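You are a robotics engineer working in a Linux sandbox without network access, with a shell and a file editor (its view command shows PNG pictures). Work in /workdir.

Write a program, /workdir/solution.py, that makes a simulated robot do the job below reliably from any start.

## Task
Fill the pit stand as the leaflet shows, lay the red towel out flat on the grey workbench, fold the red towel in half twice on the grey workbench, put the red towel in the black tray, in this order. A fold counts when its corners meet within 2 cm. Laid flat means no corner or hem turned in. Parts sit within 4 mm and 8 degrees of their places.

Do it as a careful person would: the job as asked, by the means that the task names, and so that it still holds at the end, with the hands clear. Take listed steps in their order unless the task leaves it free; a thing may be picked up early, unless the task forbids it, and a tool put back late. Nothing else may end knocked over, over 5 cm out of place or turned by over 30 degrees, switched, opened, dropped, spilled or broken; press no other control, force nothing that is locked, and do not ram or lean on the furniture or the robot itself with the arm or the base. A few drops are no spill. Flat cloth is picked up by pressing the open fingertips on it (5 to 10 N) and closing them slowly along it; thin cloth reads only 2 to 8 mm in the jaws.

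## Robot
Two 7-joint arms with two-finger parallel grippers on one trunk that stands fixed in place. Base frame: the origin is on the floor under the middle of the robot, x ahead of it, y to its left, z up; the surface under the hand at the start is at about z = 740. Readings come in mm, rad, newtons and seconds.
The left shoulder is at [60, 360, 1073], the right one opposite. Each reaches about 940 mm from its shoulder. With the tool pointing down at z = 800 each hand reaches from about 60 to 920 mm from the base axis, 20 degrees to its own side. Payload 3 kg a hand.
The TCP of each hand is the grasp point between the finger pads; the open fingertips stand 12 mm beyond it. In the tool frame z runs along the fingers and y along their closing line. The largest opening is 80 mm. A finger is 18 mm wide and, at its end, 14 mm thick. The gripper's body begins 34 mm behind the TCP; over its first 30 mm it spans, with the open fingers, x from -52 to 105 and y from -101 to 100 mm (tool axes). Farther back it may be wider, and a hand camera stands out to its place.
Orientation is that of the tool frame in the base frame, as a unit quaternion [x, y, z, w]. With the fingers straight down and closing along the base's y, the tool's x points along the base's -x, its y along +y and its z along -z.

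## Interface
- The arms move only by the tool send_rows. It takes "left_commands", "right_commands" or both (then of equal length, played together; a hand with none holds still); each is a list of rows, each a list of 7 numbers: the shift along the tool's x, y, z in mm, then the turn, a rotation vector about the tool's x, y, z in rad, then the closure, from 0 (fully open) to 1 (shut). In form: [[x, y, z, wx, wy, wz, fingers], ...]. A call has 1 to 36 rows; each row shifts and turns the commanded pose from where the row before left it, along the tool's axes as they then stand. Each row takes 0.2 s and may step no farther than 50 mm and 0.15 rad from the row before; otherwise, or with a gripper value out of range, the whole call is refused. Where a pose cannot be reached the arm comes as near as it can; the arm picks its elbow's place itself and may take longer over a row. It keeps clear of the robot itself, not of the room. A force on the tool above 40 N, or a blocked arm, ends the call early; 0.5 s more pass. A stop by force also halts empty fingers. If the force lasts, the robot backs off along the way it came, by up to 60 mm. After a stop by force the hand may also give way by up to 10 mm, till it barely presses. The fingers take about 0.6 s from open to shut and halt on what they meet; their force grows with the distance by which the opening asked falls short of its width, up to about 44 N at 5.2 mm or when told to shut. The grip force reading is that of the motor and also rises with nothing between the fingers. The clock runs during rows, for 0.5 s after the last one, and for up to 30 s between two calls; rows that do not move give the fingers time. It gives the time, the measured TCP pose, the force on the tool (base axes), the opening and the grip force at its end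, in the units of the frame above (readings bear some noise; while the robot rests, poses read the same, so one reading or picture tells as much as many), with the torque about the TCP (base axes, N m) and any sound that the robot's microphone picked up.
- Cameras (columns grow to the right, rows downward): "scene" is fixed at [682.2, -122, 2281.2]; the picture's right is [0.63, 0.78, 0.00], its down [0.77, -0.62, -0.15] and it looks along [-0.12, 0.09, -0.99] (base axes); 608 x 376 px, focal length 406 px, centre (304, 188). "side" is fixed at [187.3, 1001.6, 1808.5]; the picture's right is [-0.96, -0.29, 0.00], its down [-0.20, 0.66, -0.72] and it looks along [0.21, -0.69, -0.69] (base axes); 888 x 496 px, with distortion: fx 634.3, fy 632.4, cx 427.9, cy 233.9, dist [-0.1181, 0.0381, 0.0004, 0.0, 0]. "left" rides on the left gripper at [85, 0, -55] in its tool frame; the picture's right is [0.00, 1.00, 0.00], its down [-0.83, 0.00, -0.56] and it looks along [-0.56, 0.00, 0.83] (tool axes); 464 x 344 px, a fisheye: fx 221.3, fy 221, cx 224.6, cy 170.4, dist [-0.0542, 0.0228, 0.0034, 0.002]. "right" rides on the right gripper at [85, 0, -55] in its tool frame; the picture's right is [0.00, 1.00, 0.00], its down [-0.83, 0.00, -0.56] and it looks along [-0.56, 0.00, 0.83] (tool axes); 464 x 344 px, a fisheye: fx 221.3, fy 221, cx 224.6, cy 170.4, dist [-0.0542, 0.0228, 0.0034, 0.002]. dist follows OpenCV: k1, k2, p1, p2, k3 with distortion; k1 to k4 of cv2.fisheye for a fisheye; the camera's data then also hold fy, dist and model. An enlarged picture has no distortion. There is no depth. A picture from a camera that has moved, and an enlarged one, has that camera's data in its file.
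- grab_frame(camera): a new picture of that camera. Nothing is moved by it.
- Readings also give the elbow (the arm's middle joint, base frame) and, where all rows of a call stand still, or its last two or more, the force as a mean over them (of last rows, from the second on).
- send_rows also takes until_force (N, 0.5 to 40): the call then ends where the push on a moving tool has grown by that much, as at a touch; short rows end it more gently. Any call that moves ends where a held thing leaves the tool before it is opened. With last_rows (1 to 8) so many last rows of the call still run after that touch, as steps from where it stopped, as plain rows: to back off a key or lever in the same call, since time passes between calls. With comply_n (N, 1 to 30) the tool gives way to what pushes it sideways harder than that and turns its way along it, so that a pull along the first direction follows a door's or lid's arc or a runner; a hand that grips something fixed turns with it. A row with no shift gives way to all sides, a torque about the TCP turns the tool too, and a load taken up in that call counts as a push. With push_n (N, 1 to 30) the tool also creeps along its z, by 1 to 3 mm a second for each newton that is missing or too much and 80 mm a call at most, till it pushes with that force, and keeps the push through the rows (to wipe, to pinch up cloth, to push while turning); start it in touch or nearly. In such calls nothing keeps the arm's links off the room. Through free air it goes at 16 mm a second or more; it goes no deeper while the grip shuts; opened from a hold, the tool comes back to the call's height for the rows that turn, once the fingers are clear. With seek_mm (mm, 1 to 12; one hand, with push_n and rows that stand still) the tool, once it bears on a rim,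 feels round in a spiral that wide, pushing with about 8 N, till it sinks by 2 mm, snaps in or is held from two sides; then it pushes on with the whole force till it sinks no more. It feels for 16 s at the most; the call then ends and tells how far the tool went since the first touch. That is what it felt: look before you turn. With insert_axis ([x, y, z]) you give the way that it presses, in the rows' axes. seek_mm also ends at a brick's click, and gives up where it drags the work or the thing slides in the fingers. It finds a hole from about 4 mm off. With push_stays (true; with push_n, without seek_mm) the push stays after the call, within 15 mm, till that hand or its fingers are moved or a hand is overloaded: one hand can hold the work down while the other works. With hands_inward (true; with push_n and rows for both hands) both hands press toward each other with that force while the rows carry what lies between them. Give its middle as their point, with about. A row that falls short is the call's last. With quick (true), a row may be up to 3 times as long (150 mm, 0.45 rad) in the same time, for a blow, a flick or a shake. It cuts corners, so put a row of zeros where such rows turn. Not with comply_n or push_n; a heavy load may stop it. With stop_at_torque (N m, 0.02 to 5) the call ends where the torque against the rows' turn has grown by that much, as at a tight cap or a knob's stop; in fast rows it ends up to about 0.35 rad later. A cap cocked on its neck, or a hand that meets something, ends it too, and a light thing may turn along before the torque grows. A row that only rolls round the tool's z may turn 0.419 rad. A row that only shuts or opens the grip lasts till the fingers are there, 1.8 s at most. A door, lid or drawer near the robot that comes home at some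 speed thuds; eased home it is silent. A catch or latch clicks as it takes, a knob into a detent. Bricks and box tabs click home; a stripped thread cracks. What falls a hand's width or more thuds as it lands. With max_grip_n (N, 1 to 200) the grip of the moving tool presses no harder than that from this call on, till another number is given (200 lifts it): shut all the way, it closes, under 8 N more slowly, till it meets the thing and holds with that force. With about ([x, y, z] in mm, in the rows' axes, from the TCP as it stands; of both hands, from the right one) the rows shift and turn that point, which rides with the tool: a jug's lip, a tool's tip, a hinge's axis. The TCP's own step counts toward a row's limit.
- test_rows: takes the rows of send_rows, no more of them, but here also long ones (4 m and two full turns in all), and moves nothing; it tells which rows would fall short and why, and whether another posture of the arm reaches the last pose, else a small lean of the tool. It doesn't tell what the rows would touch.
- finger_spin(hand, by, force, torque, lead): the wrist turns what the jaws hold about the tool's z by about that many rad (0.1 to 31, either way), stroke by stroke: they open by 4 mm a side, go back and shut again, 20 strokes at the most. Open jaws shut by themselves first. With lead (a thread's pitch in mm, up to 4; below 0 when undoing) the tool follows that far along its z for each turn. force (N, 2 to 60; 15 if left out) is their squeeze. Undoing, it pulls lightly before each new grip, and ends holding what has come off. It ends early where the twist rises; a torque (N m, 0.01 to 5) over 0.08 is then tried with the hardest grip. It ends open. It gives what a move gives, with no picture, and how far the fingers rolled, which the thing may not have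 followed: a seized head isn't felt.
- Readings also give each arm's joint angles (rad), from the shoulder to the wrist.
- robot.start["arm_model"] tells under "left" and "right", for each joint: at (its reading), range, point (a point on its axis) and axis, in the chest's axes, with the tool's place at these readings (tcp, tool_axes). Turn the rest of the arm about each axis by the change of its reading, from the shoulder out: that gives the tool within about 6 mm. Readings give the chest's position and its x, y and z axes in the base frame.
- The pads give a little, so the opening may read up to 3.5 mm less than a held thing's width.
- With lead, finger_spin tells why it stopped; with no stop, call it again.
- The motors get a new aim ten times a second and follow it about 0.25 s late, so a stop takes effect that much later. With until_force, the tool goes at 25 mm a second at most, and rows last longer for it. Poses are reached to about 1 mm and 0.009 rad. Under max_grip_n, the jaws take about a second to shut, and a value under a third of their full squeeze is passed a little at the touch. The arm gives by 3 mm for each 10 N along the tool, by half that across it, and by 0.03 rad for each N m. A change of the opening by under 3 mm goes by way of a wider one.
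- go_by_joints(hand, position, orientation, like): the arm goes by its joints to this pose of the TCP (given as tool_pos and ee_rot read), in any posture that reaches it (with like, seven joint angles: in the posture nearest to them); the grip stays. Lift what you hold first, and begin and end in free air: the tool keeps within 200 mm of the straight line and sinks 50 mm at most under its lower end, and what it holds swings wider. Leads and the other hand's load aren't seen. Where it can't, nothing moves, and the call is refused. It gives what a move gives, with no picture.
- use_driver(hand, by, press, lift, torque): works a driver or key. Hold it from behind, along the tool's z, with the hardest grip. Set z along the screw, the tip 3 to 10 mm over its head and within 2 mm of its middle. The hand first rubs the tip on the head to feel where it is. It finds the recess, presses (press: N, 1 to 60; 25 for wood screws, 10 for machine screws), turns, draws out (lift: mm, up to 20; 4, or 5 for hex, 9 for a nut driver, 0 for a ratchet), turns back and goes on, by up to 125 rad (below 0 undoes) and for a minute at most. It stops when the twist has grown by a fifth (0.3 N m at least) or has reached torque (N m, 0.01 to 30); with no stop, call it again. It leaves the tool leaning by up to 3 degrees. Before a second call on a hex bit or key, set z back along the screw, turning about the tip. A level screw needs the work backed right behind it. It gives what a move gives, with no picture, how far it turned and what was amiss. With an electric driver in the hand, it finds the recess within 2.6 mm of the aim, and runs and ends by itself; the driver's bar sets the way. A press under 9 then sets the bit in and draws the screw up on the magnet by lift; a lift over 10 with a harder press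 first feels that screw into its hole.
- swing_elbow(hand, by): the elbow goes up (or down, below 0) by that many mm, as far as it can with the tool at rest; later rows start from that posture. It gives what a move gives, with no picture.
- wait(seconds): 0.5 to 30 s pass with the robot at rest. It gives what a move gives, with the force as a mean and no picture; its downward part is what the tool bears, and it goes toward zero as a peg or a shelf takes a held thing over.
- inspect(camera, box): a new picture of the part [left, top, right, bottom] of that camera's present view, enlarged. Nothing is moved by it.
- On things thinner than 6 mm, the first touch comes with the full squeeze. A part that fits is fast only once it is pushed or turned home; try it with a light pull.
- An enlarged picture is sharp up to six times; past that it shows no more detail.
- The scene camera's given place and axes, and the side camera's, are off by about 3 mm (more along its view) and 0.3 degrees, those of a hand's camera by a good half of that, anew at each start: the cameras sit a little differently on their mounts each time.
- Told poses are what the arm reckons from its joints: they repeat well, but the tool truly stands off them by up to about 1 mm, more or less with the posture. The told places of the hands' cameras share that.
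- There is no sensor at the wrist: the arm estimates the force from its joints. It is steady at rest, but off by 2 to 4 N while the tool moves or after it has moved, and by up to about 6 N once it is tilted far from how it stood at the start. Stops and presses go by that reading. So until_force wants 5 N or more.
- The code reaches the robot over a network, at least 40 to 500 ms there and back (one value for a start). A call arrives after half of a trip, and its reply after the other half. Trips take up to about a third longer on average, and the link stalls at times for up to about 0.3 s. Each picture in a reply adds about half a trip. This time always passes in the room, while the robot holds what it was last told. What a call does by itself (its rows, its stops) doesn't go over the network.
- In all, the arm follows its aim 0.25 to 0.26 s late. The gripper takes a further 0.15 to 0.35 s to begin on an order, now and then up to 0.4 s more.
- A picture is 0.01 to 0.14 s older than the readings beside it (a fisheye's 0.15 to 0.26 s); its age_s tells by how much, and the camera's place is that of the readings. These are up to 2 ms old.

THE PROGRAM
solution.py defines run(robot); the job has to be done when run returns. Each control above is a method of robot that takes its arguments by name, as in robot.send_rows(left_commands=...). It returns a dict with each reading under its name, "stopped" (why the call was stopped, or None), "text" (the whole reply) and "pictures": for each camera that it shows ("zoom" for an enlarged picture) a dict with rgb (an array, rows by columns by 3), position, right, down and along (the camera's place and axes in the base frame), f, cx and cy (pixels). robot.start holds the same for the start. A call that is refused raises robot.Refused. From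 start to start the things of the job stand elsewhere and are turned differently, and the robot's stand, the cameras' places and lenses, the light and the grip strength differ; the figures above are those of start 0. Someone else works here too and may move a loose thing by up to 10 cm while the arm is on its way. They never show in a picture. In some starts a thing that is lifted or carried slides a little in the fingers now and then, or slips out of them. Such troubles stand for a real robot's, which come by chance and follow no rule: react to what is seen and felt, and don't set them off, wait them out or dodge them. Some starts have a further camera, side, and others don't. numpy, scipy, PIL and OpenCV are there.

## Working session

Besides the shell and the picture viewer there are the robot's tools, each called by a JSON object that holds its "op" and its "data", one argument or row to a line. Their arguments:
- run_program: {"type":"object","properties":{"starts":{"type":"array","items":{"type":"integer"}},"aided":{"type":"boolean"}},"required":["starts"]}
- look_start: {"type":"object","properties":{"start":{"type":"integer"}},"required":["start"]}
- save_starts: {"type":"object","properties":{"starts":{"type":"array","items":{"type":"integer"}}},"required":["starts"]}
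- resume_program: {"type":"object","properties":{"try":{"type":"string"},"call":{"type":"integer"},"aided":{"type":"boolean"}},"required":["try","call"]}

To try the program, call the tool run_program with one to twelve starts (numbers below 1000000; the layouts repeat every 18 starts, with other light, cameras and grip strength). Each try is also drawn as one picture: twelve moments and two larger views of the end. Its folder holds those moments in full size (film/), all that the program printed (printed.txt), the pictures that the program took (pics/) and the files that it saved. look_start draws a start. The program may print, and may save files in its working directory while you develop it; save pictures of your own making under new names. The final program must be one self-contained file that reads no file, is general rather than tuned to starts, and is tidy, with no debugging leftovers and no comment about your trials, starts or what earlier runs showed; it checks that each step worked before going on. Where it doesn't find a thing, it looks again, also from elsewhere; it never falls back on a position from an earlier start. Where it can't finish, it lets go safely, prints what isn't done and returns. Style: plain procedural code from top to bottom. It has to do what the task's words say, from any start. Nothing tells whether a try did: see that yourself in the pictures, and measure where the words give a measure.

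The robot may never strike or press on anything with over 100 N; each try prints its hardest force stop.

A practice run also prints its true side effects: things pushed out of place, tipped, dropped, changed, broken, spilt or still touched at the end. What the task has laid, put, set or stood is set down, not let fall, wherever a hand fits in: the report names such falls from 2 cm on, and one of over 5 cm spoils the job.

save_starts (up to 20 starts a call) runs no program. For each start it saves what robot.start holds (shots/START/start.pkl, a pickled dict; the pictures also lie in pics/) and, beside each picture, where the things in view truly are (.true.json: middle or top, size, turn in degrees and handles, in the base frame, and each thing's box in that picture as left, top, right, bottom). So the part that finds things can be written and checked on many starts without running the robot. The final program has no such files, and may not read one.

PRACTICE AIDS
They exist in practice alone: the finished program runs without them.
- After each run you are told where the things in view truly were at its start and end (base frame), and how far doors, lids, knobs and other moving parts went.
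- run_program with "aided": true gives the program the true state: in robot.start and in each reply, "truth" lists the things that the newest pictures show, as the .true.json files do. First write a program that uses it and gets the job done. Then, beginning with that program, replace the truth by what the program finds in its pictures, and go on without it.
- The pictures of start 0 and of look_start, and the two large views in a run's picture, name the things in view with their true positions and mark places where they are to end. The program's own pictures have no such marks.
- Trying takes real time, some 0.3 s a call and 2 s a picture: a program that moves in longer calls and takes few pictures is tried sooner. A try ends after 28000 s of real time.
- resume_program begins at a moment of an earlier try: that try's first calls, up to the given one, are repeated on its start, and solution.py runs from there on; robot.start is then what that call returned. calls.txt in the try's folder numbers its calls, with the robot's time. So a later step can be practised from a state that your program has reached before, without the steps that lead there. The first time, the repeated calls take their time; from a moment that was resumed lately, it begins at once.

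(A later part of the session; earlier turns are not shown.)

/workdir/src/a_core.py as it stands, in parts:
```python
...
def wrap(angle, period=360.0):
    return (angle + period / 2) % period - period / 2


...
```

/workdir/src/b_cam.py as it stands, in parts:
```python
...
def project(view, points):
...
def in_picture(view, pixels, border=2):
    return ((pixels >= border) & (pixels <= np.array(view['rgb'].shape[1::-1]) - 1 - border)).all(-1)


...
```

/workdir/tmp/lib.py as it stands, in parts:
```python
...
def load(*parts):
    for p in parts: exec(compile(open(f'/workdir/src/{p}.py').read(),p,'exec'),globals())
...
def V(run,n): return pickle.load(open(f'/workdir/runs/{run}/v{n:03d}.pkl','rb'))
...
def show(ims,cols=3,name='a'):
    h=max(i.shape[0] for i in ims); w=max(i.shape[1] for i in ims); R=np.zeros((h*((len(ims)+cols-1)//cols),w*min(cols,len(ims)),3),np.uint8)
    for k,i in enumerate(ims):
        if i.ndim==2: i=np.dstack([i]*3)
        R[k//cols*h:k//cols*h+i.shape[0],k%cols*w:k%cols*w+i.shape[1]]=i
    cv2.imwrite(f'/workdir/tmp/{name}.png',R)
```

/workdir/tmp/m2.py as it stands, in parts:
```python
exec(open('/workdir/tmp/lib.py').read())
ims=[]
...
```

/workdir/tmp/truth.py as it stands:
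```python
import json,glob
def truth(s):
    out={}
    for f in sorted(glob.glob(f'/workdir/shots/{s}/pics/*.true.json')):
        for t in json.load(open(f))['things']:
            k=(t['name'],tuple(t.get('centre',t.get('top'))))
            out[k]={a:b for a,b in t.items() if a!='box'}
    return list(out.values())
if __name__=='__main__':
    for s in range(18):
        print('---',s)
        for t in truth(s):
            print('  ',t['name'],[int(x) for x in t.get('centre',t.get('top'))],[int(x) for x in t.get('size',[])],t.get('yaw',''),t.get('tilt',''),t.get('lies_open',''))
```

View /workdir/tmp/a.png

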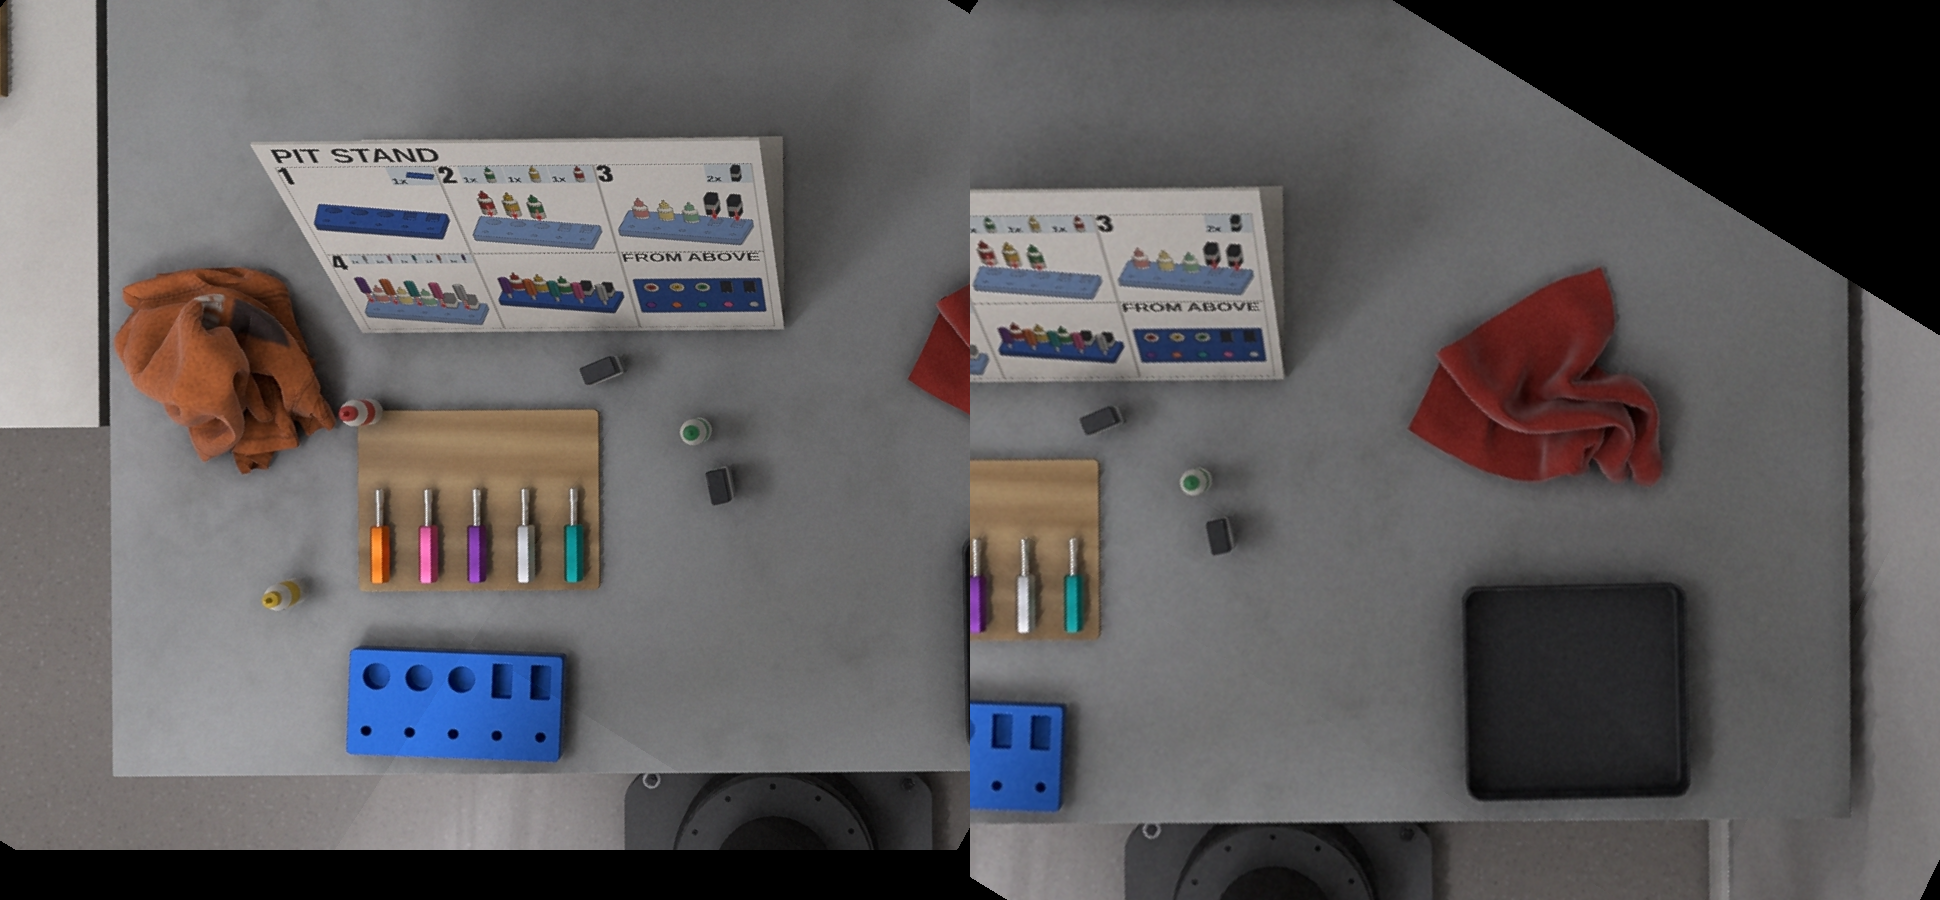

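{"op": "run_program", "data": {
  "starts": [19,20,21,22,23,24,27,28,30,32,33,34],
  "aided": true
}}

```text
start 19: the program ran to its end; ended at 36 s after 33 calls; force stops 0; side effects: none; picture: runs/015_start19/film.png
truly, at the start (base frame, mm): pit stand middle [455.0, 257.0, 751.0], turned -100.0 degrees; red oil tube middle [576.0, -14.0, 779.0], turned -140.0 degrees; yellow oil tube middle [736.0, 9.0, 779.0], turned 77.0 degrees; green oil tube middle [426.0, 83.0, 779.0], turned 127.0 degrees; hard case battery middle [610.0, -66.0, 769.0], turned 3.0 degrees; hard case battery middle [776.0, 153.0, 769.0], turned -141.0 degrees; purple nut driver middle [596.0, 190.0, 754.0], turned -90.0 degrees; orange nut driver middle [596.0, 286.0, 754.0], turned -90.0 degrees; teal nut driver middle [596.0, 94.0, 754.0], turned -90.0 degrees; pink nut driver middle [596.0, 238.0, 754.0], turned -90.0 degrees; silver nut driver middle [596.0, 142.0, 754.0], turned -90.0 degrees; red towel middle [773.0, -359.0, 759.0], its own corners [[750.0, -349.0, 743.0], [692.0, -447.0, 743.0], [911.0, -406.0, 744.0], [758.0, -210.0, 744.0]], 39% lying open; grey workbench top [770.0, -60.0, 740.0], turned 90.0 degrees; towel tray top [493.0, -435.0, 744.0], turned -85.0 degrees; black tray middle [493.0, -435.0, 755.0], turned -85.0 degrees; pit kit board middle [630.0, 190.0, 743.0], turned -90.0 degrees
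truly, at the end (base frame, mm): pit stand middle [455.0, 257.0, 751.0], turned -100.0 degrees; red oil tube middle [576.0, -14.0, 779.0], turned -140.0 degrees; yellow oil tube middle [736.0, 9.0, 779.0], turned 77.0 degrees; green oil tube middle [426.0, 83.0, 779.0], turned 127.0 degrees; hard case battery middle [610.0, -66.0, 769.0], turned 3.0 degrees; hard case battery middle [776.0, 153.0, 769.0], turned -141.0 degrees; purple nut driver middle [596.0, 190.0, 754.0], turned -90.0 degrees; orange nut driver middle [596.0, 286.0, 754.0], turned -90.0 degrees; teal nut driver middle [596.0, 94.0, 754.0], turned -90.0 degrees; pink nut driver middle [596.0, 238.0, 754.0], turned -90.0 degrees; silver nut driver middle [596.0, 142.0, 754.0], turned -90.0 degrees; red towel middle [773.0, -359.0, 759.0], its own corners [[750.0, -349.0, 743.0], [692.0, -447.0, 743.0], [911.0, -406.0, 744.0], [758.0, -210.0, 744.0]], 39% lying open; grey workbench top [770.0, -60.0, 740.0], turned 90.0 degrees; towel tray top [493.0, -435.0, 744.0], turned -85.0 degrees

start 20: the program ran to its end; ended at 47 s after 29 calls; force stops 0; side effects: none; picture: runs/015_start20/film.png
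truly, at the start (base frame, mm): pit stand middle [446.0, 336.0, 751.0], turned -101.0 degrees; red oil tube middle [754.0, 160.0, 779.0], turned -24.0 degrees; yellow oil tube middle [591.0, 508.0, 779.0], turned -92.0 degrees; green oil tube middle [744.0, 327.0, 779.0], turned 42.0 degrees; hard case battery middle [530.0, 484.0, 769.0], turned -163.0 degrees; hard case battery middle [687.0, 141.0, 769.0], turned -6.0 degrees; purple nut driver middle [596.0, 290.0, 754.0], turned -90.0 degrees; orange nut driver middle [596.0, 386.0, 754.0], turned -90.0 degrees; teal nut driver middle [596.0, 194.0, 754.0], turned -90.0 degrees; pink nut driver middle [596.0, 338.0, 754.0], turned -90.0 degrees; silver nut driver middle [596.0, 242.0, 754.0], turned -90.0 degrees; red towel middle [778.0, -360.0, 759.0], its own corners [[756.0, -335.0, 743.0], [670.0, -404.0, 743.0], [888.0, -458.0, 744.0], [825.0, -215.0, 744.0]], 38% lying open; grey workbench top [770.0, 40.0, 740.0], turned 90.0 degrees; towel tray top [489.0, -333.0, 744.0], turned -89.0 degrees; pit kit board middle [630.0, 290.0, 743.0], turned -90.0 degrees; black tray middle [489.0, -333.0, 755.0], turned -89.0 degrees
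truly, at the end (base frame, mm): pit stand middle [446.0, 336.0, 751.0], turned -101.0 degrees; red oil tube middle [754.0, 160.0, 779.0], turned -24.0 degrees; yellow oil tube middle [591.0, 508.0, 779.0], turned -92.0 degrees; green oil tube middle [744.0, 327.0, 779.0], turned 42.0 degrees; hard case battery middle [530.0, 484.0, 769.0], turned -163.0 degrees; hard case battery middle [687.0, 141.0, 769.0], turned -6.0 degrees; purple nut driver middle [596.0, 290.0, 754.0], turned -90.0 degrees; orange nut driver middle [596.0, 386.0, 754.0], turned -90.0 degrees; teal nut driver middle [596.0, 194.0, 754.0], turned -90.0 degrees; pink nut driver middle [596.0, 338.0, 754.0], turned -90.0 degrees; silver nut driver middle [596.0, 242.0, 754.0], turned -90.0 degrees; red towel middle [778.0, -360.0, 759.0], its own corners [[756.0, -335.0, 743.0], [670.0, -404.0, 743.0], [888.0, -458.0, 744.0], [825.0, -215.0, 744.0]], 38% lying open; grey workbench top [770.0, 40.0, 740.0], turned 90.0 degrees; towel tray top [489.0, -333.0, 744.0], turned -89.0 degrees

start 21: the program ran to its end; ended at 37 s after 29 calls; force stops 0; side effects: none; picture: runs/015_start21/film.png
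truly, at the start (base frame, mm): pit stand middle [326.0, 386.0, 751.0], turned -86.0 degrees; red oil tube middle [520.0, 205.0, 779.0], turned -15.0 degrees; yellow oil tube middle [646.0, 308.0, 779.0], turned 105.0 degrees; green oil tube middle [576.0, 413.0, 785.0], turned -38.0 degrees; hard case battery middle [683.0, 375.0, 769.0], turned 145.0 degrees; hard case battery middle [410.0, 178.0, 769.0], turned -75.0 degrees; purple nut driver middle [496.0, 340.0, 754.0], turned -90.0 degrees; orange nut driver middle [496.0, 436.0, 754.0], turned -90.0 degrees; teal nut driver middle [496.0, 244.0, 754.0], turned -90.0 degrees; pink nut driver middle [496.0, 388.0, 754.0], turned -90.0 degrees; silver nut driver middle [496.0, 292.0, 754.0], turned -90.0 degrees; red towel middle [700.0, -229.0, 759.0], its own corners [[665.0, -208.0, 743.0], [618.0, -326.0, 743.0], [835.0, -287.0, 744.0], [669.0, -76.0, 744.0]], 42% lying open; grey workbench top [670.0, 90.0, 740.0], turned 90.0 degrees; towel tray top [393.0, -282.0, 744.0], turned -96.0 degrees; pit kit board middle [530.0, 340.0, 743.0], turned -90.0 degrees; black tray middle [393.0, -282.0, 755.0], turned -96.0 degrees
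truly, at the end (base frame, mm): pit stand middle [326.0, 386.0, 751.0], turned -86.0 degrees; red oil tube middle [520.0, 205.0, 779.0], turned -15.0 degrees; yellow oil tube middle [646.0, 308.0, 779.0], turned 105.0 degrees; green oil tube middle [576.0, 413.0, 785.0], turned -38.0 degrees; hard case battery middle [683.0, 375.0, 769.0], turned 145.0 degrees; hard case battery middle [410.0, 178.0, 769.0], turned -75.0 degrees; purple nut driver middle [496.0, 340.0, 754.0], turned -90.0 degrees; orange nut driver middle [496.0, 436.0, 754.0], turned -90.0 degrees; teal nut driver middle [496.0, 244.0, 754.0], turned -90.0 degrees; pink nut driver middle [496.0, 388.0, 754.0], turned -90.0 degrees; silver nut driver middle [496.0, 292.0, 754.0], turned -90.0 degrees; red towel middle [700.0, -229.0, 759.0], its own corners [[665.0, -208.0, 743.0], [618.0, -326.0, 743.0], [835.0, -287.0, 744.0], [669.0, -76.0, 744.0]], 42% lying open; grey workbench top [670.0, 90.0, 740.0], turned 90.0 degrees; towel tray top [393.0, -282.0, 744.0], turned -96.0 degrees; black tray middle [393.0, -282.0, 755.0], turned -96.0 degrees

start 22: the program ran to its end; ended at 42 s after 41 calls; force stops 0; side effects: none; picture: runs/015_start22/film.png
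truly, at the start (base frame, mm): pit stand middle [387.0, 261.0, 751.0], turned -97.0 degrees; red oil tube middle [724.0, 90.0, 779.0], turned 100.0 degrees; yellow oil tube middle [573.0, 404.0, 779.0], turned 76.0 degrees; green oil tube middle [717.0, 183.0, 779.0], turned -37.0 degrees; hard case battery middle [543.0, 86.0, 769.0], turned -61.0 degrees; hard case battery middle [718.0, 257.0, 769.0], turned 145.0 degrees; purple nut driver middle [546.0, 240.0, 754.0], turned -90.0 degrees; orange nut driver middle [546.0, 336.0, 754.0], turned -90.0 degrees; teal nut driver middle [546.0, 144.0, 754.0], turned -90.0 degrees; pink nut driver middle [546.0, 288.0, 754.0], turned -90.0 degrees; silver nut driver middle [546.0, 192.0, 754.0], turned -90.0 degrees; red towel middle [735.0, -366.0, 758.0], its own corners [[715.0, -350.0, 743.0], [627.0, -409.0, 743.0], [859.0, -451.0, 744.0], [787.0, -225.0, 744.0]], 36% lying open; grey workbench top [720.0, -10.0, 740.0], turned 90.0 degrees; towel tray top [435.0, -377.0, 744.0], turned -92.0 degrees; pit kit board middle [580.0, 240.0, 743.0], turned -90.0 degrees; pit stand leaflet middle [855.0, 140.0, 873.0], turned -90.0 degrees
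truly, at the end (base frame, mm): pit stand middle [387.0, 261.0, 751.0], turned -97.0 degrees; red oil tube middle [724.0, 90.0, 779.0], turned 100.0 degrees; yellow oil tube middle [573.0, 404.0, 779.0], turned 76.0 degrees; green oil tube middle [717.0, 183.0, 779.0], turned -37.0 degrees; hard case battery middle [543.0, 86.0, 769.0], turned -61.0 degrees; hard case battery middle [718.0, 257.0, 769.0], turned 145.0 degrees; purple nut driver middle [546.0, 240.0, 754.0], turned -90.0 degrees; orange nut driver middle [546.0, 336.0, 754.0], turned -90.0 degrees; teal nut driver middle [546.0, 144.0, 754.0], turned -90.0 degrees; pink nut driver middle [546.0, 288.0, 754.0], turned -90.0 degrees; silver nut driver middle [546.0, 192.0, 754.0], turned -90.0 degrees; red towel middle [735.0, -366.0, 758.0], its own corners [[715.0, -350.0, 743.0], [627.0, -409.0, 743.0], [859.0, -451.0, 744.0], [787.0, -225.0, 744.0]], 36% lying open; grey workbench top [720.0, -10.0, 740.0], turned 90.0 degrees; towel tray top [435.0, -377.0, 744.0], turned -92.0 degrees

start 23: the program ran to its end; ended at 28 s after 34 calls; force stops 0; side effects: none; picture: runs/015_start23/film.png
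truly, at the start (base frame, mm): pit stand middle [332.0, 299.0, 751.0], turned -95.0 degrees; red oil tube middle [669.0, 175.0, 779.0], turned 86.0 degrees; yellow oil tube middle [480.0, 156.0, 779.0], turned 0.0 degrees; green oil tube middle [673.0, 223.0, 779.0], turned 12.0 degrees; hard case battery middle [586.0, 377.0, 775.0], turned -158.0 degrees; hard case battery middle [650.0, 355.0, 769.0], turned 6.0 degrees; purple nut driver middle [496.0, 290.0, 754.0], turned -90.0 degrees; orange nut driver middle [496.0, 386.0, 754.0], turned -90.0 degrees; teal nut driver middle [496.0, 194.0, 754.0], turned -90.0 degrees; pink nut driver middle [496.0, 338.0, 754.0], turned -90.0 degrees; silver nut driver middle [496.0, 242.0, 754.0], turned -90.0 degrees; red towel middle [686.0, -277.0, 758.0], its own corners [[669.0, -256.0, 743.0], [577.0, -318.0, 743.0], [793.0, -379.0, 743.0], [739.0, -134.0, 744.0]], 37% lying open; grey workbench top [670.0, 40.0, 740.0], turned 90.0 degrees; towel tray top [397.0, -271.0, 744.0], turned -80.0 degrees; pit kit board middle [530.0, 290.0, 743.0], turned -90.0 degrees; black tray middle [397.0, -271.0, 755.0], turned -80.0 degrees
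truly, at the end (base frame, mm): pit stand middle [332.0, 299.0, 751.0], turned -95.0 degrees; red oil tube middle [669.0, 175.0, 779.0], turned 86.0 degrees; yellow oil tube middle [480.0, 156.0, 779.0], turned 0.0 degrees; green oil tube middle [673.0, 223.0, 779.0], turned 12.0 degrees; hard case battery middle [586.0, 377.0, 775.0], turned -158.0 degrees; hard case battery middle [650.0, 355.0, 769.0], turned 6.0 degrees; purple nut driver middle [496.0, 290.0, 754.0], turned -90.0 degrees; orange nut driver middle [496.0, 386.0, 754.0], turned -90.0 degrees; teal nut driver middle [496.0, 194.0, 754.0], turned -90.0 degrees; pink nut driver middle [496.0, 338.0, 754.0], turned -90.0 degrees; silver nut driver middle [496.0, 242.0, 754.0], turned -90.0 degrees; red towel middle [686.0, -277.0, 758.0], its own corners [[669.0, -256.0, 743.0], [577.0, -318.0, 743.0], [793.0, -379.0, 743.0], [739.0, -134.0, 744.0]], 37% lying open; grey workbench top [670.0, 40.0, 740.0], turned 90.0 degrees; towel tray top [397.0, -271.0, 744.0], turned -80.0 degrees; black tray middle [397.0, -271.0, 755.0], turned -80.0 degrees

start 24: the program ran to its end; ended at 38 s after 34 calls; force stops 0; side effects: none; picture: runs/015_start24/film.png
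truly, at the start (base frame, mm): pit stand middle [347.0, 393.0, 751.0], turned -91.0 degrees; red oil tube middle [540.0, 24.0, 779.0], turned 47.0 degrees; yellow oil tube middle [661.0, 339.0, 779.0], turned -126.0 degrees; green oil tube middle [667.0, 290.0, 779.0], turned -157.0 degrees; hard case battery middle [601.0, 156.0, 769.0], turned 86.0 degrees; hard case battery middle [394.0, 214.0, 769.0], turned 71.0 degrees; purple nut driver middle [496.0, 290.0, 754.0], turned -90.0 degrees; orange nut driver middle [496.0, 386.0, 754.0], turned -90.0 degrees; teal nut driver middle [496.0, 194.0, 754.0], turned -90.0 degrees; pink nut driver middle [496.0, 338.0, 754.0], turned -90.0 degrees; silver nut driver middle [496.0, 242.0, 754.0], turned -90.0 degrees; red towel middle [681.0, -319.0, 758.0], its own corners [[659.0, -302.0, 743.0], [576.0, -370.0, 743.0], [800.0, -406.0, 744.0], [726.0, -185.0, 744.0]], 36% lying open; grey workbench top [670.0, 40.0, 740.0], turned 90.0 degrees; towel tray top [383.0, -277.0, 744.0], turned -92.0 degrees; pit kit board middle [530.0, 290.0, 743.0], turned -90.0 degrees; pit stand leaflet middle [839.0, 215.0, 873.0], turned -80.0 degrees
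truly, at the end (base frame, mm): pit stand middle [347.0, 393.0, 751.0], turned -91.0 degrees; red oil tube middle [540.0, 24.0, 779.0], turned 47.0 degrees; yellow oil tube middle [661.0, 339.0, 779.0], turned -126.0 degrees; green oil tube middle [667.0, 290.0, 779.0], turned -157.0 degrees; hard case battery middle [601.0, 156.0, 769.0], turned 86.0 degrees; hard case battery middle [394.0, 214.0, 769.0], turned 71.0 degrees; purple nut driver middle [496.0, 290.0, 754.0], turned -90.0 degrees; orange nut driver middle [496.0, 386.0, 754.0], turned -90.0 degrees; teal nut driver middle [496.0, 194.0, 754.0], turned -90.0 degrees; pink nut driver middle [496.0, 338.0, 754.0], turned -90.0 degrees; silver nut driver middle [496.0, 242.0, 754.0], turned -90.0 degrees; red towel middle [681.0, -319.0, 758.0], its own corners [[659.0, -302.0, 743.0], [576.0, -370.0, 743.0], [800.0, -406.0, 744.0], [726.0, -185.0, 744.0]], 36% lying open; grey workbench top [670.0, 40.0, 740.0], turned 90.0 degrees; towel tray top [383.0, -277.0, 744.0], turned -92.0 degrees; black tray middle [383.0, -277.0, 755.0], turned -92.0 degrees

start 27: the program ran to its end; ended at 35 s after 37 calls; force stops 0; side effects: none; picture: runs/015_start27/film.png
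truly, at the start (base frame, mm): pit stand middle [355.0, 290.0, 751.0], turned -90.0 degrees; red oil tube middle [630.0, 122.0, 779.0], turned 15.0 degrees; yellow oil tube middle [665.0, 214.0, 779.0], turned 144.0 degrees; green oil tube middle [678.0, 304.0, 779.0], turned 95.0 degrees; hard case battery middle [275.0, 328.0, 769.0], turned 21.0 degrees; hard case battery middle [681.0, 389.0, 769.0], turned 72.0 degrees; purple nut driver middle [496.0, 290.0, 754.0], turned -90.0 degrees; orange nut driver middle [496.0, 386.0, 754.0], turned -90.0 degrees; teal nut driver middle [496.0, 194.0, 754.0], turned -90.0 degrees; pink nut driver middle [496.0, 338.0, 754.0], turned -90.0 degrees; silver nut driver middle [496.0, 242.0, 754.0], turned -90.0 degrees; red towel middle [686.0, -309.0, 758.0], its own corners [[666.0, -287.0, 743.0], [573.0, -346.0, 743.0], [814.0, -394.0, 744.0], [749.0, -175.0, 744.0]], 37% lying open; grey workbench top [670.0, 40.0, 740.0], turned 90.0 degrees; towel tray top [395.0, -267.0, 744.0], turned -87.0 degrees; pit kit board middle [530.0, 290.0, 743.0], turned -90.0 degrees; black tray middle [395.0, -267.0, 755.0], turned -87.0 degrees
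truly, at the end (base frame, mm): pit stand middle [355.0, 290.0, 751.0], turned -90.0 degrees; red oil tube middle [630.0, 122.0, 779.0], turned 15.0 degrees; yellow oil tube middle [665.0, 214.0, 779.0], turned 144.0 degrees; green oil tube middle [678.0, 304.0, 779.0], turned 95.0 degrees; hard case battery middle [275.0, 328.0, 769.0], turned 21.0 degrees; hard case battery middle [681.0, 389.0, 769.0], turned 72.0 degrees; purple nut driver middle [496.0, 290.0, 754.0], turned -90.0 degrees; orange nut driver middle [496.0, 386.0, 754.0], turned -90.0 degrees; teal nut driver middle [496.0, 194.0, 754.0], turned -90.0 degrees; pink nut driver middle [496.0, 338.0, 754.0], turned -90.0 degrees; silver nut driver middle [496.0, 242.0, 754.0], turned -90.0 degrees; red towel middle [686.0, -309.0, 758.0], its own corners [[666.0, -287.0, 743.0], [573.0, -346.0, 743.0], [814.0, -394.0, 744.0], [749.0, -175.0, 744.0]], 37% lying open; grey workbench top [670.0, 40.0, 740.0], turned 90.0 degrees; towel tray top [395.0, -267.0, 744.0], turned -87.0 degrees; black tray middle [395.0, -267.0, 755.0], turned -87.0 degrees

start 28: the program ran to its end; ended at 44 s after 34 calls; force stops 0; side effects: none; picture: runs/015_start28/film.png
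truly, at the start (base frame, mm): pit stand middle [338.0, 290.0, 751.0], turned -95.0 degrees; red oil tube middle [637.0, 399.0, 779.0], turned -152.0 degrees; yellow oil tube middle [581.0, 153.0, 779.0], turned 77.0 degrees; green oil tube middle [492.0, 132.0, 779.0], turned 115.0 degrees; hard case battery middle [588.0, 93.0, 769.0], turned -4.0 degrees; hard case battery middle [677.0, 289.0, 769.0], turned 3.0 degrees; purple nut driver middle [496.0, 340.0, 754.0], turned -90.0 degrees; orange nut driver middle [496.0, 436.0, 754.0], turned -90.0 degrees; teal nut driver middle [496.0, 244.0, 754.0], turned -90.0 degrees; pink nut driver middle [496.0, 388.0, 754.0], turned -90.0 degrees; silver nut driver middle [496.0, 292.0, 754.0], turned -90.0 degrees; red towel middle [680.0, -238.0, 760.0], its own corners [[657.0, -218.0, 743.0], [592.0, -320.0, 743.0], [814.0, -296.0, 744.0], [676.0, -94.0, 744.0]], 37% lying open; grey workbench top [670.0, 90.0, 740.0], turned 90.0 degrees; towel tray top [394.0, -277.0, 744.0], turned -84.0 degrees; pit kit board middle [530.0, 340.0, 743.0], turned -90.0 degrees; pit stand leaflet middle [831.0, 251.0, 873.0], turned -90.0 degrees
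truly, at the end (base frame, mm): pit stand middle [338.0, 290.0, 751.0], turned -95.0 degrees; red oil tube middle [637.0, 399.0, 779.0], turned -152.0 degrees; yellow oil tube middle [581.0, 153.0, 779.0], turned 77.0 degrees; green oil tube middle [492.0, 132.0, 779.0], turned 115.0 degrees; hard case battery middle [588.0, 93.0, 769.0], turned -4.0 degrees; hard case battery middle [677.0, 289.0, 769.0], turned 3.0 degrees; purple nut driver middle [496.0, 340.0, 754.0], turned -90.0 degrees; orange nut driver middle [496.0, 436.0, 754.0], turned -90.0 degrees; teal nut driver middle [496.0, 244.0, 754.0], turned -90.0 degrees; pink nut driver middle [496.0, 388.0, 754.0], turned -90.0 degrees; silver nut driver middle [496.0, 292.0, 754.0], turned -90.0 degrees; red towel middle [680.0, -238.0, 760.0], its own corners [[657.0, -218.0, 743.0], [592.0, -320.0, 743.0], [814.0, -296.0, 744.0], [676.0, -94.0, 744.0]], 37% lying open; grey workbench top [670.0, 90.0, 740.0], turned 90.0 degrees; towel tray top [394.0, -277.0, 744.0], turned -84.0 degrees; black tray middle [394.0, -277.0, 755.0], turned -84.0 degrees

start 30: the program ran to its end; ended at 31 s after 34 calls; force stops 0; side effects: none; picture: runs/015_start30/film.png
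truly, at the start (base frame, mm): pit stand middle [458.0, 304.0, 751.0], turned 82.0 degrees; red oil tube middle [488.0, 3.0, 779.0], turned 92.0 degrees; yellow oil tube middle [756.0, 224.0, 779.0], turned 127.0 degrees; green oil tube middle [678.0, 88.0, 779.0], turned -8.0 degrees; hard case battery middle [777.0, 344.0, 769.0], turned 23.0 degrees; hard case battery middle [702.0, 137.0, 756.0], turned 154.0 degrees; purple nut driver middle [596.0, 290.0, 754.0], turned -90.0 degrees; orange nut driver middle [596.0, 386.0, 754.0], turned -90.0 degrees; teal nut driver middle [596.0, 194.0, 754.0], turned -90.0 degrees; pink nut driver middle [596.0, 338.0, 754.0], turned -90.0 degrees; silver nut driver middle [596.0, 242.0, 754.0], turned -90.0 degrees; red towel middle [786.0, -248.0, 758.0], its own corners [[753.0, -239.0, 743.0], [704.0, -335.0, 743.0], [933.0, -281.0, 744.0], [779.0, -100.0, 744.0]], 37% lying open; grey workbench top [770.0, 40.0, 740.0], turned 90.0 degrees; towel tray top [500.0, -246.0, 744.0], turned -84.0 degrees; black tray middle [500.0, -246.0, 755.0], turned -84.0 degrees; pit kit board middle [630.0, 290.0, 743.0], turned -90.0 degrees
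truly, at the end (base frame, mm): pit stand middle [458.0, 304.0, 751.0], turned 82.0 degrees; red oil tube middle [488.0, 3.0, 779.0], turned 92.0 degrees; yellow oil tube middle [756.0, 224.0, 779.0], turned 127.0 degrees; green oil tube middle [678.0, 88.0, 779.0], turned -8.0 degrees; hard case battery middle [777.0, 344.0, 769.0], turned 23.0 degrees; hard case battery middle [702.0, 137.0, 756.0], turned 154.0 degrees; purple nut driver middle [596.0, 290.0, 754.0], turned -90.0 degrees; orange nut driver middle [596.0, 386.0, 754.0], turned -90.0 degrees; teal nut driver middle [596.0, 194.0, 754.0], turned -90.0 degrees; pink nut driver middle [596.0, 338.0, 754.0], turned -90.0 degrees; silver nut driver middle [596.0, 242.0, 754.0], turned -90.0 degrees; red towel middle [786.0, -248.0, 758.0], its own corners [[753.0, -239.0, 743.0], [704.0, -335.0, 743.0], [933.0, -281.0, 744.0], [779.0, -100.0, 744.0]], 37% lying open; grey workbench top [770.0, 40.0, 740.0], turned 90.0 degrees; towel tray top [500.0, -246.0, 744.0], turned -84.0 degrees

start 32: the program ran to its end; ended at 38 s after 29 calls; force stops 0; side effects: none; picture: runs/015_start32/film.png
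truly, at the start (base frame, mm): pit stand middle [364.0, 344.0, 751.0], turned -94.0 degrees; red oil tube middle [275.0, 341.0, 779.0], turned 6.0 degrees; yellow oil tube middle [518.0, 111.0, 779.0], turned -44.0 degrees; green oil tube middle [676.0, 372.0, 779.0], turned -170.0 degrees; hard case battery middle [615.0, 252.0, 775.0], turned -147.0 degrees; hard case battery middle [646.0, 452.0, 769.0], turned 162.0 degrees; purple nut driver middle [496.0, 340.0, 754.0], turned -90.0 degrees; orange nut driver middle [496.0, 436.0, 754.0], turned -90.0 degrees; teal nut driver middle [496.0, 244.0, 754.0], turned -90.0 degrees; pink nut driver middle [496.0, 388.0, 754.0], turned -90.0 degrees; silver nut driver middle [496.0, 292.0, 754.0], turned -90.0 degrees; red towel middle [683.0, -316.0, 759.0], its own corners [[670.0, -287.0, 743.0], [573.0, -337.0, 743.0], [789.0, -418.0, 743.0], [758.0, -196.0, 745.0]], 34% lying open; grey workbench top [670.0, 90.0, 740.0], turned 90.0 degrees; towel tray top [397.0, -283.0, 744.0], turned -87.0 degrees; pit kit board middle [530.0, 340.0, 743.0], turned -90.0 degrees; pit stand leaflet middle [822.0, 242.0, 873.0], turned -95.0 degrees
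truly, at the end (base frame, mm): pit stand middle [364.0, 344.0, 751.0], turned -94.0 degrees; red oil tube middle [275.0, 341.0, 779.0], turned 6.0 degrees; yellow oil tube middle [518.0, 111.0, 779.0], turned -44.0 degrees; green oil tube middle [676.0, 372.0, 779.0], turned -170.0 degrees; hard case battery middle [615.0, 252.0, 775.0], turned -147.0 degrees; hard case battery middle [646.0, 452.0, 769.0], turned 162.0 degrees; purple nut driver middle [496.0, 340.0, 754.0], turned -90.0 degrees; orange nut driver middle [496.0, 436.0, 754.0], turned -90.0 degrees; teal nut driver middle [496.0, 244.0, 754.0], turned -90.0 degrees; pink nut driver middle [496.0, 388.0, 754.0], turned -90.0 degrees; silver nut driver middle [496.0, 292.0, 754.0], turned -90.0 degrees; red towel middle [683.0, -316.0, 759.0], its own corners [[670.0, -287.0, 743.0], [573.0, -337.0, 743.0], [789.0, -418.0, 743.0], [758.0, -196.0, 745.0]], 34% lying open; grey workbench top [670.0, 90.0, 740.0], turned 90.0 degrees; towel tray top [397.0, -283.0, 744.0], turned -87.0 degrees; black tray middle [397.0, -283.0, 755.0], turned -87.0 degrees

start 33: the program ran to its end; ended at 38 s after 36 calls; force stops 0; side effects: none; picture: runs/015_start33/film.png
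truly, at the start (base frame, mm): pit stand middle [351.0, 114.0, 751.0], turned -102.0 degrees; red oil tube middle [364.0, 268.0, 779.0], turned 78.0 degrees; yellow oil tube middle [423.0, 361.0, 779.0], turned -43.0 degrees; green oil tube middle [670.0, 334.0, 753.0], turned -80.0 degrees; hard case battery middle [648.0, 236.0, 769.0], turned -18.0 degrees; hard case battery middle [614.0, 44.0, 769.0], turned 69.0 degrees; purple nut driver middle [496.0, 190.0, 754.0], turned -90.0 degrees; orange nut driver middle [496.0, 286.0, 754.0], turned -90.0 degrees; teal nut driver middle [496.0, 94.0, 754.0], turned -90.0 degrees; pink nut driver middle [496.0, 238.0, 754.0], turned -90.0 degrees; silver nut driver middle [496.0, 142.0, 754.0], turned -90.0 degrees; red towel middle [692.0, -433.0, 758.0], its own corners [[673.0, -415.0, 743.0], [582.0, -474.0, 743.0], [805.0, -529.0, 744.0], [739.0, -288.0, 744.0]], 37% lying open; grey workbench top [670.0, -60.0, 740.0], turned 90.0 degrees; towel tray top [413.0, -332.0, 744.0], turned -93.0 degrees; pit kit board middle [530.0, 190.0, 743.0], turned -90.0 degrees; black tray middle [413.0, -332.0, 755.0], turned -93.0 degrees
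truly, at the end (base frame, mm): pit stand middle [351.0, 114.0, 751.0], turned -102.0 degrees; red oil tube middle [364.0, 268.0, 779.0], turned 78.0 degrees; yellow oil tube middle [423.0, 361.0, 779.0], turned -43.0 degrees; green oil tube middle [670.0, 334.0, 753.0], turned -80.0 degrees; hard case battery middle [648.0, 236.0, 769.0], turned -18.0 degrees; hard case battery middle [614.0, 44.0, 769.0], turned 69.0 degrees; purple nut driver middle [496.0, 190.0, 754.0], turned -90.0 degrees; orange nut driver middle [496.0, 286.0, 754.0], turned -90.0 degrees; teal nut driver middle [496.0, 94.0, 754.0], turned -90.0 degrees; pink nut driver middle [496.0, 238.0, 754.0], turned -90.0 degrees; silver nut driver middle [496.0, 142.0, 754.0], turned -90.0 degrees; red towel middle [692.0, -433.0, 758.0], its own corners [[673.0, -415.0, 743.0], [582.0, -474.0, 743.0], [805.0, -529.0, 744.0], [739.0, -288.0, 744.0]], 37% lying open; grey workbench top [670.0, -60.0, 740.0], turned 90.0 degrees; towel tray top [413.0, -332.0, 744.0], turned -93.0 degrees

start 34: the program ran to its end; ended at 30 s after 31 calls; force stops 0; side effects: none; picture: runs/015_start34/film.png
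truly, at the start (base frame, mm): pit stand middle [383.0, 282.0, 751.0], turned -92.0 degrees; red oil tube middle [545.0, 433.0, 779.0], turned 161.0 degrees; yellow oil tube middle [561.0, 5.0, 779.0], turned 46.0 degrees; green oil tube middle [719.0, 119.0, 779.0], turned 142.0 degrees; hard case battery middle [703.0, 366.0, 749.0], turned 129.0 degrees; hard case battery middle [724.0, 290.0, 769.0], turned 86.0 degrees; purple nut driver middle [546.0, 240.0, 754.0], turned -90.0 degrees; orange nut driver middle [546.0, 336.0, 754.0], turned -90.0 degrees; teal nut driver middle [546.0, 144.0, 754.0], turned -90.0 degrees; pink nut driver middle [546.0, 288.0, 754.0], turned -90.0 degrees; silver nut driver middle [546.0, 192.0, 754.0], turned -90.0 degrees; red towel middle [731.0, -392.0, 758.0], its own corners [[708.0, -377.0, 743.0], [632.0, -460.0, 743.0], [840.0, -467.0, 743.0], [747.0, -238.0, 744.0]], 38% lying open; grey workbench top [720.0, -10.0, 740.0], turned 90.0 degrees; towel tray top [436.0, -356.0, 744.0], turned -90.0 degrees; pit kit board middle [580.0, 240.0, 743.0], turned -90.0 degrees; black tray middle [436.0, -356.0, 755.0], turned -90.0 degrees
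truly, at the end (base frame, mm): pit stand middle [383.0, 282.0, 751.0], turned -92.0 degrees; red oil tube middle [545.0, 433.0, 779.0], turned 161.0 degrees; yellow oil tube middle [561.0, 5.0, 779.0], turned 46.0 degrees; green oil tube middle [719.0, 119.0, 779.0], turned 142.0 degrees; hard case battery middle [703.0, 366.0, 749.0], turned 129.0 degrees; hard case battery middle [724.0, 290.0, 769.0], turned 86.0 degrees; purple nut driver middle [546.0, 240.0, 754.0], turned -90.0 degrees; orange nut driver middle [546.0, 336.0, 754.0], turned -90.0 degrees; teal nut driver middle [546.0, 144.0, 754.0], turned -90.0 degrees; pink nut driver middle [546.0, 288.0, 754.0], turned -90.0 degrees; silver nut driver middle [546.0, 192.0, 754.0], turned -90.0 degrees; red towel middle [731.0, -392.0, 758.0], its own corners [[708.0, -377.0, 743.0], [632.0, -460.0, 743.0], [840.0, -467.0, 743.0], [747.0, -238.0, 744.0]], 38% lying open; grey workbench top [720.0, -10.0, 740.0], turned 90.0 degrees; towel tray top [436.0, -356.0, 744.0], turned -90.0 degrees
```

```bash
cd /workdir
python3 - <<'E'
exec(open('/workdir/tmp/lib.py').read())
runs=[os.path.basename(r) for r in sorted(glob.glob('runs/015*'))]
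show([cv2.putText(cv2.resize(V(r,1)['rgb'][:,:,::-1],None,fx=.44,fy=.44,interpolation=cv2.INTER_AREA),r[-2:],(5,20),0,.7,(0,255,255),2) for r in runs],4)
E
grep -h -v view runs/015*/log.txt | cut -c1-200 | head
```

```text
(no output)
```

View /workdir/tmp/a.png

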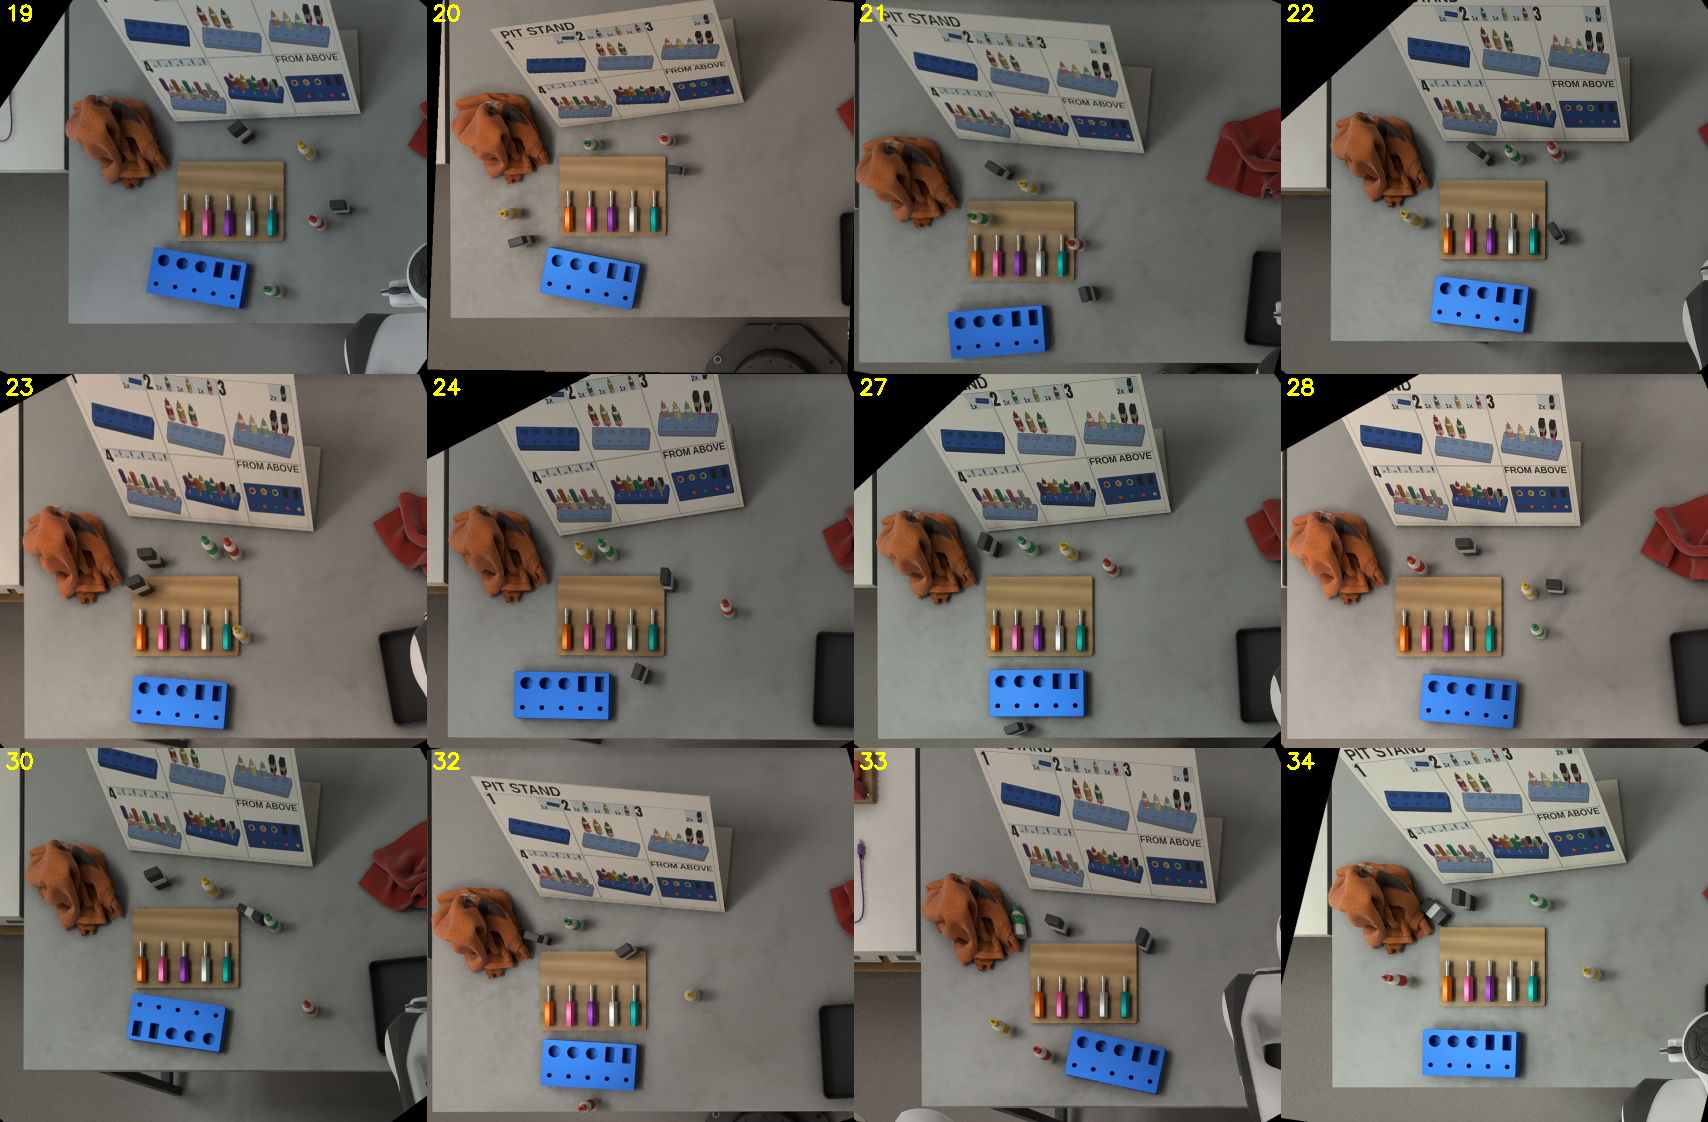

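```bash
cd /workdir && cat > tmp/m3.py <<'E'
exec(open('/workdir/tmp/lib.py').read())
runs=['014_start18']+[os.path.basename(r) for r in sorted(glob.glob('runs/015*'))]
def grey(rgb):
    p=rgb[::4,::4].reshape(-1,3).astype(float); p=p[(p.min(1)>0.75*p.max(1))&(p.min(1)>60)]; return np.median(p,0),len(p)/(rgb.size/48)
import collections
D=collections.defaultdict(list)
for r in runs:
    st=pickle.load(open(f'runs/{r}/start.pkl','rb')); T=truth(int(r[-2:])%18)
    g={c:grey(st['pictures'][c]['rgb'])[0] for c in st['pictures']}
    print(r,g['scene'],grey(V(r,1)['rgb'])[0],'|',g['left'],[grey(V(r,n)['rgb'])[0] for n in (2,3,5)])
    for n in range(1,9):
        v=V(r,n); gg=grey(V(r,1)['rgb'])[0] if n==1 else g['left']
        hsv=cv2.cvtColor((cv2.GaussianBlur(v['rgb'],(0,0),1)/gg).astype(np.float32),cv2.COLOR_RGB2HSV)
        for t in T:
            if 'centre' not in t or 'leaflet' in t['name']: continue
            p=np.array(t['centre'])
            if 'tube' in t['name']: p=p+[0,0,26 if t['tilt']==0 else 10]
            if 'battery' in t['name']:
                if t['tilt']: continue
                p=p+[0,0,29]
            if 'driver' in t['name']: p=p+[-15,0,8]
            if 'board' in t['name']: p=p+[40,0,3]
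            u=project(v,p)
            if in_picture(v,u): D[t['name'],v['camera']].append(hsv[int(u[1]),int(u[0])])
for k in sorted(D):
    a=np.array(D[k]); 
    if 'red' in k[0]: a[:,0]=wrap(a[:,0])
    print(k,len(a),np.percentile(a,[10,50,90],axis=0).T.round(2).tolist())
E
python3 tmp/m3.py
```

```text
014_start18 [111. 108. 109.] [119. 116. 117.] | [103. 107. 110.] [array([117., 120., 122.]), array([114., 119., 122.]), array([110., 116., 120.])]
015_start19 [109. 111. 110.] [100. 102. 101.] | [106. 109. 108.] [array([100., 101., 100.]), array([86., 88., 88.]), array([103., 106., 106.])]
015_start20 [120. 111. 102.] [117. 110. 102.] | [120. 118. 111.] [array([105., 101.,  94.]), array([112., 111., 104.]), array([111., 110., 102.])]
015_start21 [108. 108. 102.] [101. 103.  98.] | [103. 107. 105.] [array([ 98., 101.,  98.]), array([93., 97., 95.]), array([106. , 109.5, 107. ])]
015_start22 [101. 101.  96.] [109. 111. 106.] | [128. 129. 126.] [array([115., 115., 111.]), array([118., 120., 118.]), array([115., 117., 113.])]
015_start23 [132. 121. 112.] [130. 122. 113.] | [122. 118. 112.] [array([105., 102.,  96.]), array([102.,  99.,  94.]), array([103., 100.,  94.])]
015_start24 [111. 108. 102.] [108. 107. 101.] | [119. 116. 109.] [array([103.,  99.,  93.]), array([104., 102.,  95.]), array([104., 102.,  95.])]
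015_start27 [109. 110. 103.] [114. 118. 111.] | [138. 137. 128.] [array([118., 118., 110.]), array([120., 120., 112.]), array([117., 117., 109.])]
015_start28 [142. 134. 125.] [136. 130. 121.] | [130. 127. 122.] [array([114., 112., 107.]), array([128., 126., 121.]), array([116., 115., 110.])]
015_start30 [102. 102.  96.] [103. 105.  99.] | [106. 108. 100.] [array([94., 95., 87.]), array([ 98., 101.,  92.]), array([ 97., 100.,  92.])]
015_start32 [127. 121. 113.] [119. 116. 109.] | [109. 107. 102.] [array([107., 105., 100.]), array([91., 88., 84.]), array([106., 104.,  99.])]
015_start33 [122. 117. 110.] [124. 121. 116.] | [133. 130. 123.] [array([131., 128., 122.]), array([143., 140., 133.]), array([136., 133., 126.])]
015_start34 [130. 132. 123.] [136. 139. 130.] | [125. 132. 128.] [array([118., 122., 116.]), array([158., 168., 164.]), array([126., 135., 131.])]
('black tray', 'scene') 1 [[236.96, 236.96, 236.96], [0.02, 0.02, 0.02], [0.97, 0.97, 0.97]]
('green oil tube', 'left') 21 [[136.82, 140.64, 142.06], [0.52, 0.61, 0.66], [0.53, 0.66, 0.86]]
('green oil tube', 'scene') 13 [[133.08, 137.49, 140.91], [0.09, 0.47, 0.57], [0.62, 0.71, 0.88]]
('hard case battery', 'left') 39 [[203.91, 223.66, 242.07], [0.04, 0.06, 0.08], [0.31, 0.41, 0.52]]
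('hard case battery', 'scene') 24 [[195.32, 234.6, 256.95], [0.03, 0.05, 0.08], [0.4, 0.51, 0.74]]
('orange nut driver', 'left') 12 [[24.68, 25.65, 25.99], [0.84, 0.87, 0.88], [1.2, 1.39, 1.57]]
('orange nut driver', 'scene') 13 [[18.74, 25.78, 31.78], [0.66, 0.83, 0.94], [1.13, 1.64, 2.13]]
('pink nut driver', 'left') 23 [[327.74, 330.66, 334.05], [0.5, 0.56, 0.58], [1.28, 1.64, 2.04]]
('pink nut driver', 'scene') 13 [[318.83, 329.68, 337.66], [0.38, 0.55, 0.66], [1.06, 1.63, 2.14]]
('pit kit board', 'left') 24 [[32.04, 33.0, 33.85], [0.4, 0.46, 0.49], [1.04, 1.16, 1.26]]
('pit kit board', 'scene') 12 [[30.73, 31.98, 33.66], [0.37, 0.4, 0.43], [1.18, 1.19, 1.26]]
('pit stand', 'left') 16 [[217.28, 217.98, 218.62], [0.77, 0.79, 0.8], [1.0, 1.22, 1.94]]
('pit stand', 'scene') 13 [[216.04, 217.16, 217.66], [0.73, 0.76, 0.77], [1.83, 2.12, 2.2]]
('purple nut driver', 'left') 26 [[277.07, 277.97, 279.28], [0.61, 0.63, 0.65], [0.81, 0.96, 1.69]]
('purple nut driver', 'scene') 13 [[276.95, 280.44, 284.37], [0.59, 0.63, 0.65], [0.81, 1.23, 1.78]]
('red oil tube', 'left') 17 [[1.65, 3.34, 4.56], [0.66, 0.78, 0.8], [0.74, 0.88, 1.18]]
('red oil tube', 'scene') 13 [[0.89, 3.73, 14.51], [0.05, 0.61, 0.74], [0.81, 1.0, 1.08]]
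('red towel', 'scene') 2 [[1.65, 2.47, 3.3], [0.5, 0.6, 0.69], [0.82, 0.84, 0.87]]
('silver nut driver', 'left') 26 [[190.42, 224.32, 240.92], [0.01, 0.02, 0.05], [1.01, 1.15, 1.88]]
('silver nut driver', 'scene') 13 [[55.51, 214.78, 257.6], [0.03, 0.06, 0.08], [0.96, 1.5, 2.25]]
('teal nut driver', 'left') 25 [[179.05, 180.19, 181.37], [0.89, 0.92, 0.94], [0.69, 0.8, 0.92]]
('teal nut driver', 'scene') 13 [[179.09, 180.8, 182.35], [0.78, 0.88, 0.92], [0.73, 1.1, 1.71]]
('yellow oil tube', 'left') 18 [[45.0, 45.74, 46.29], [0.8, 0.87, 0.9], [0.86, 1.1, 1.22]]
('yellow oil tube', 'scene') 13 [[43.63, 44.78, 57.69], [0.05, 0.68, 0.78], [0.92, 0.99, 1.34]]
```

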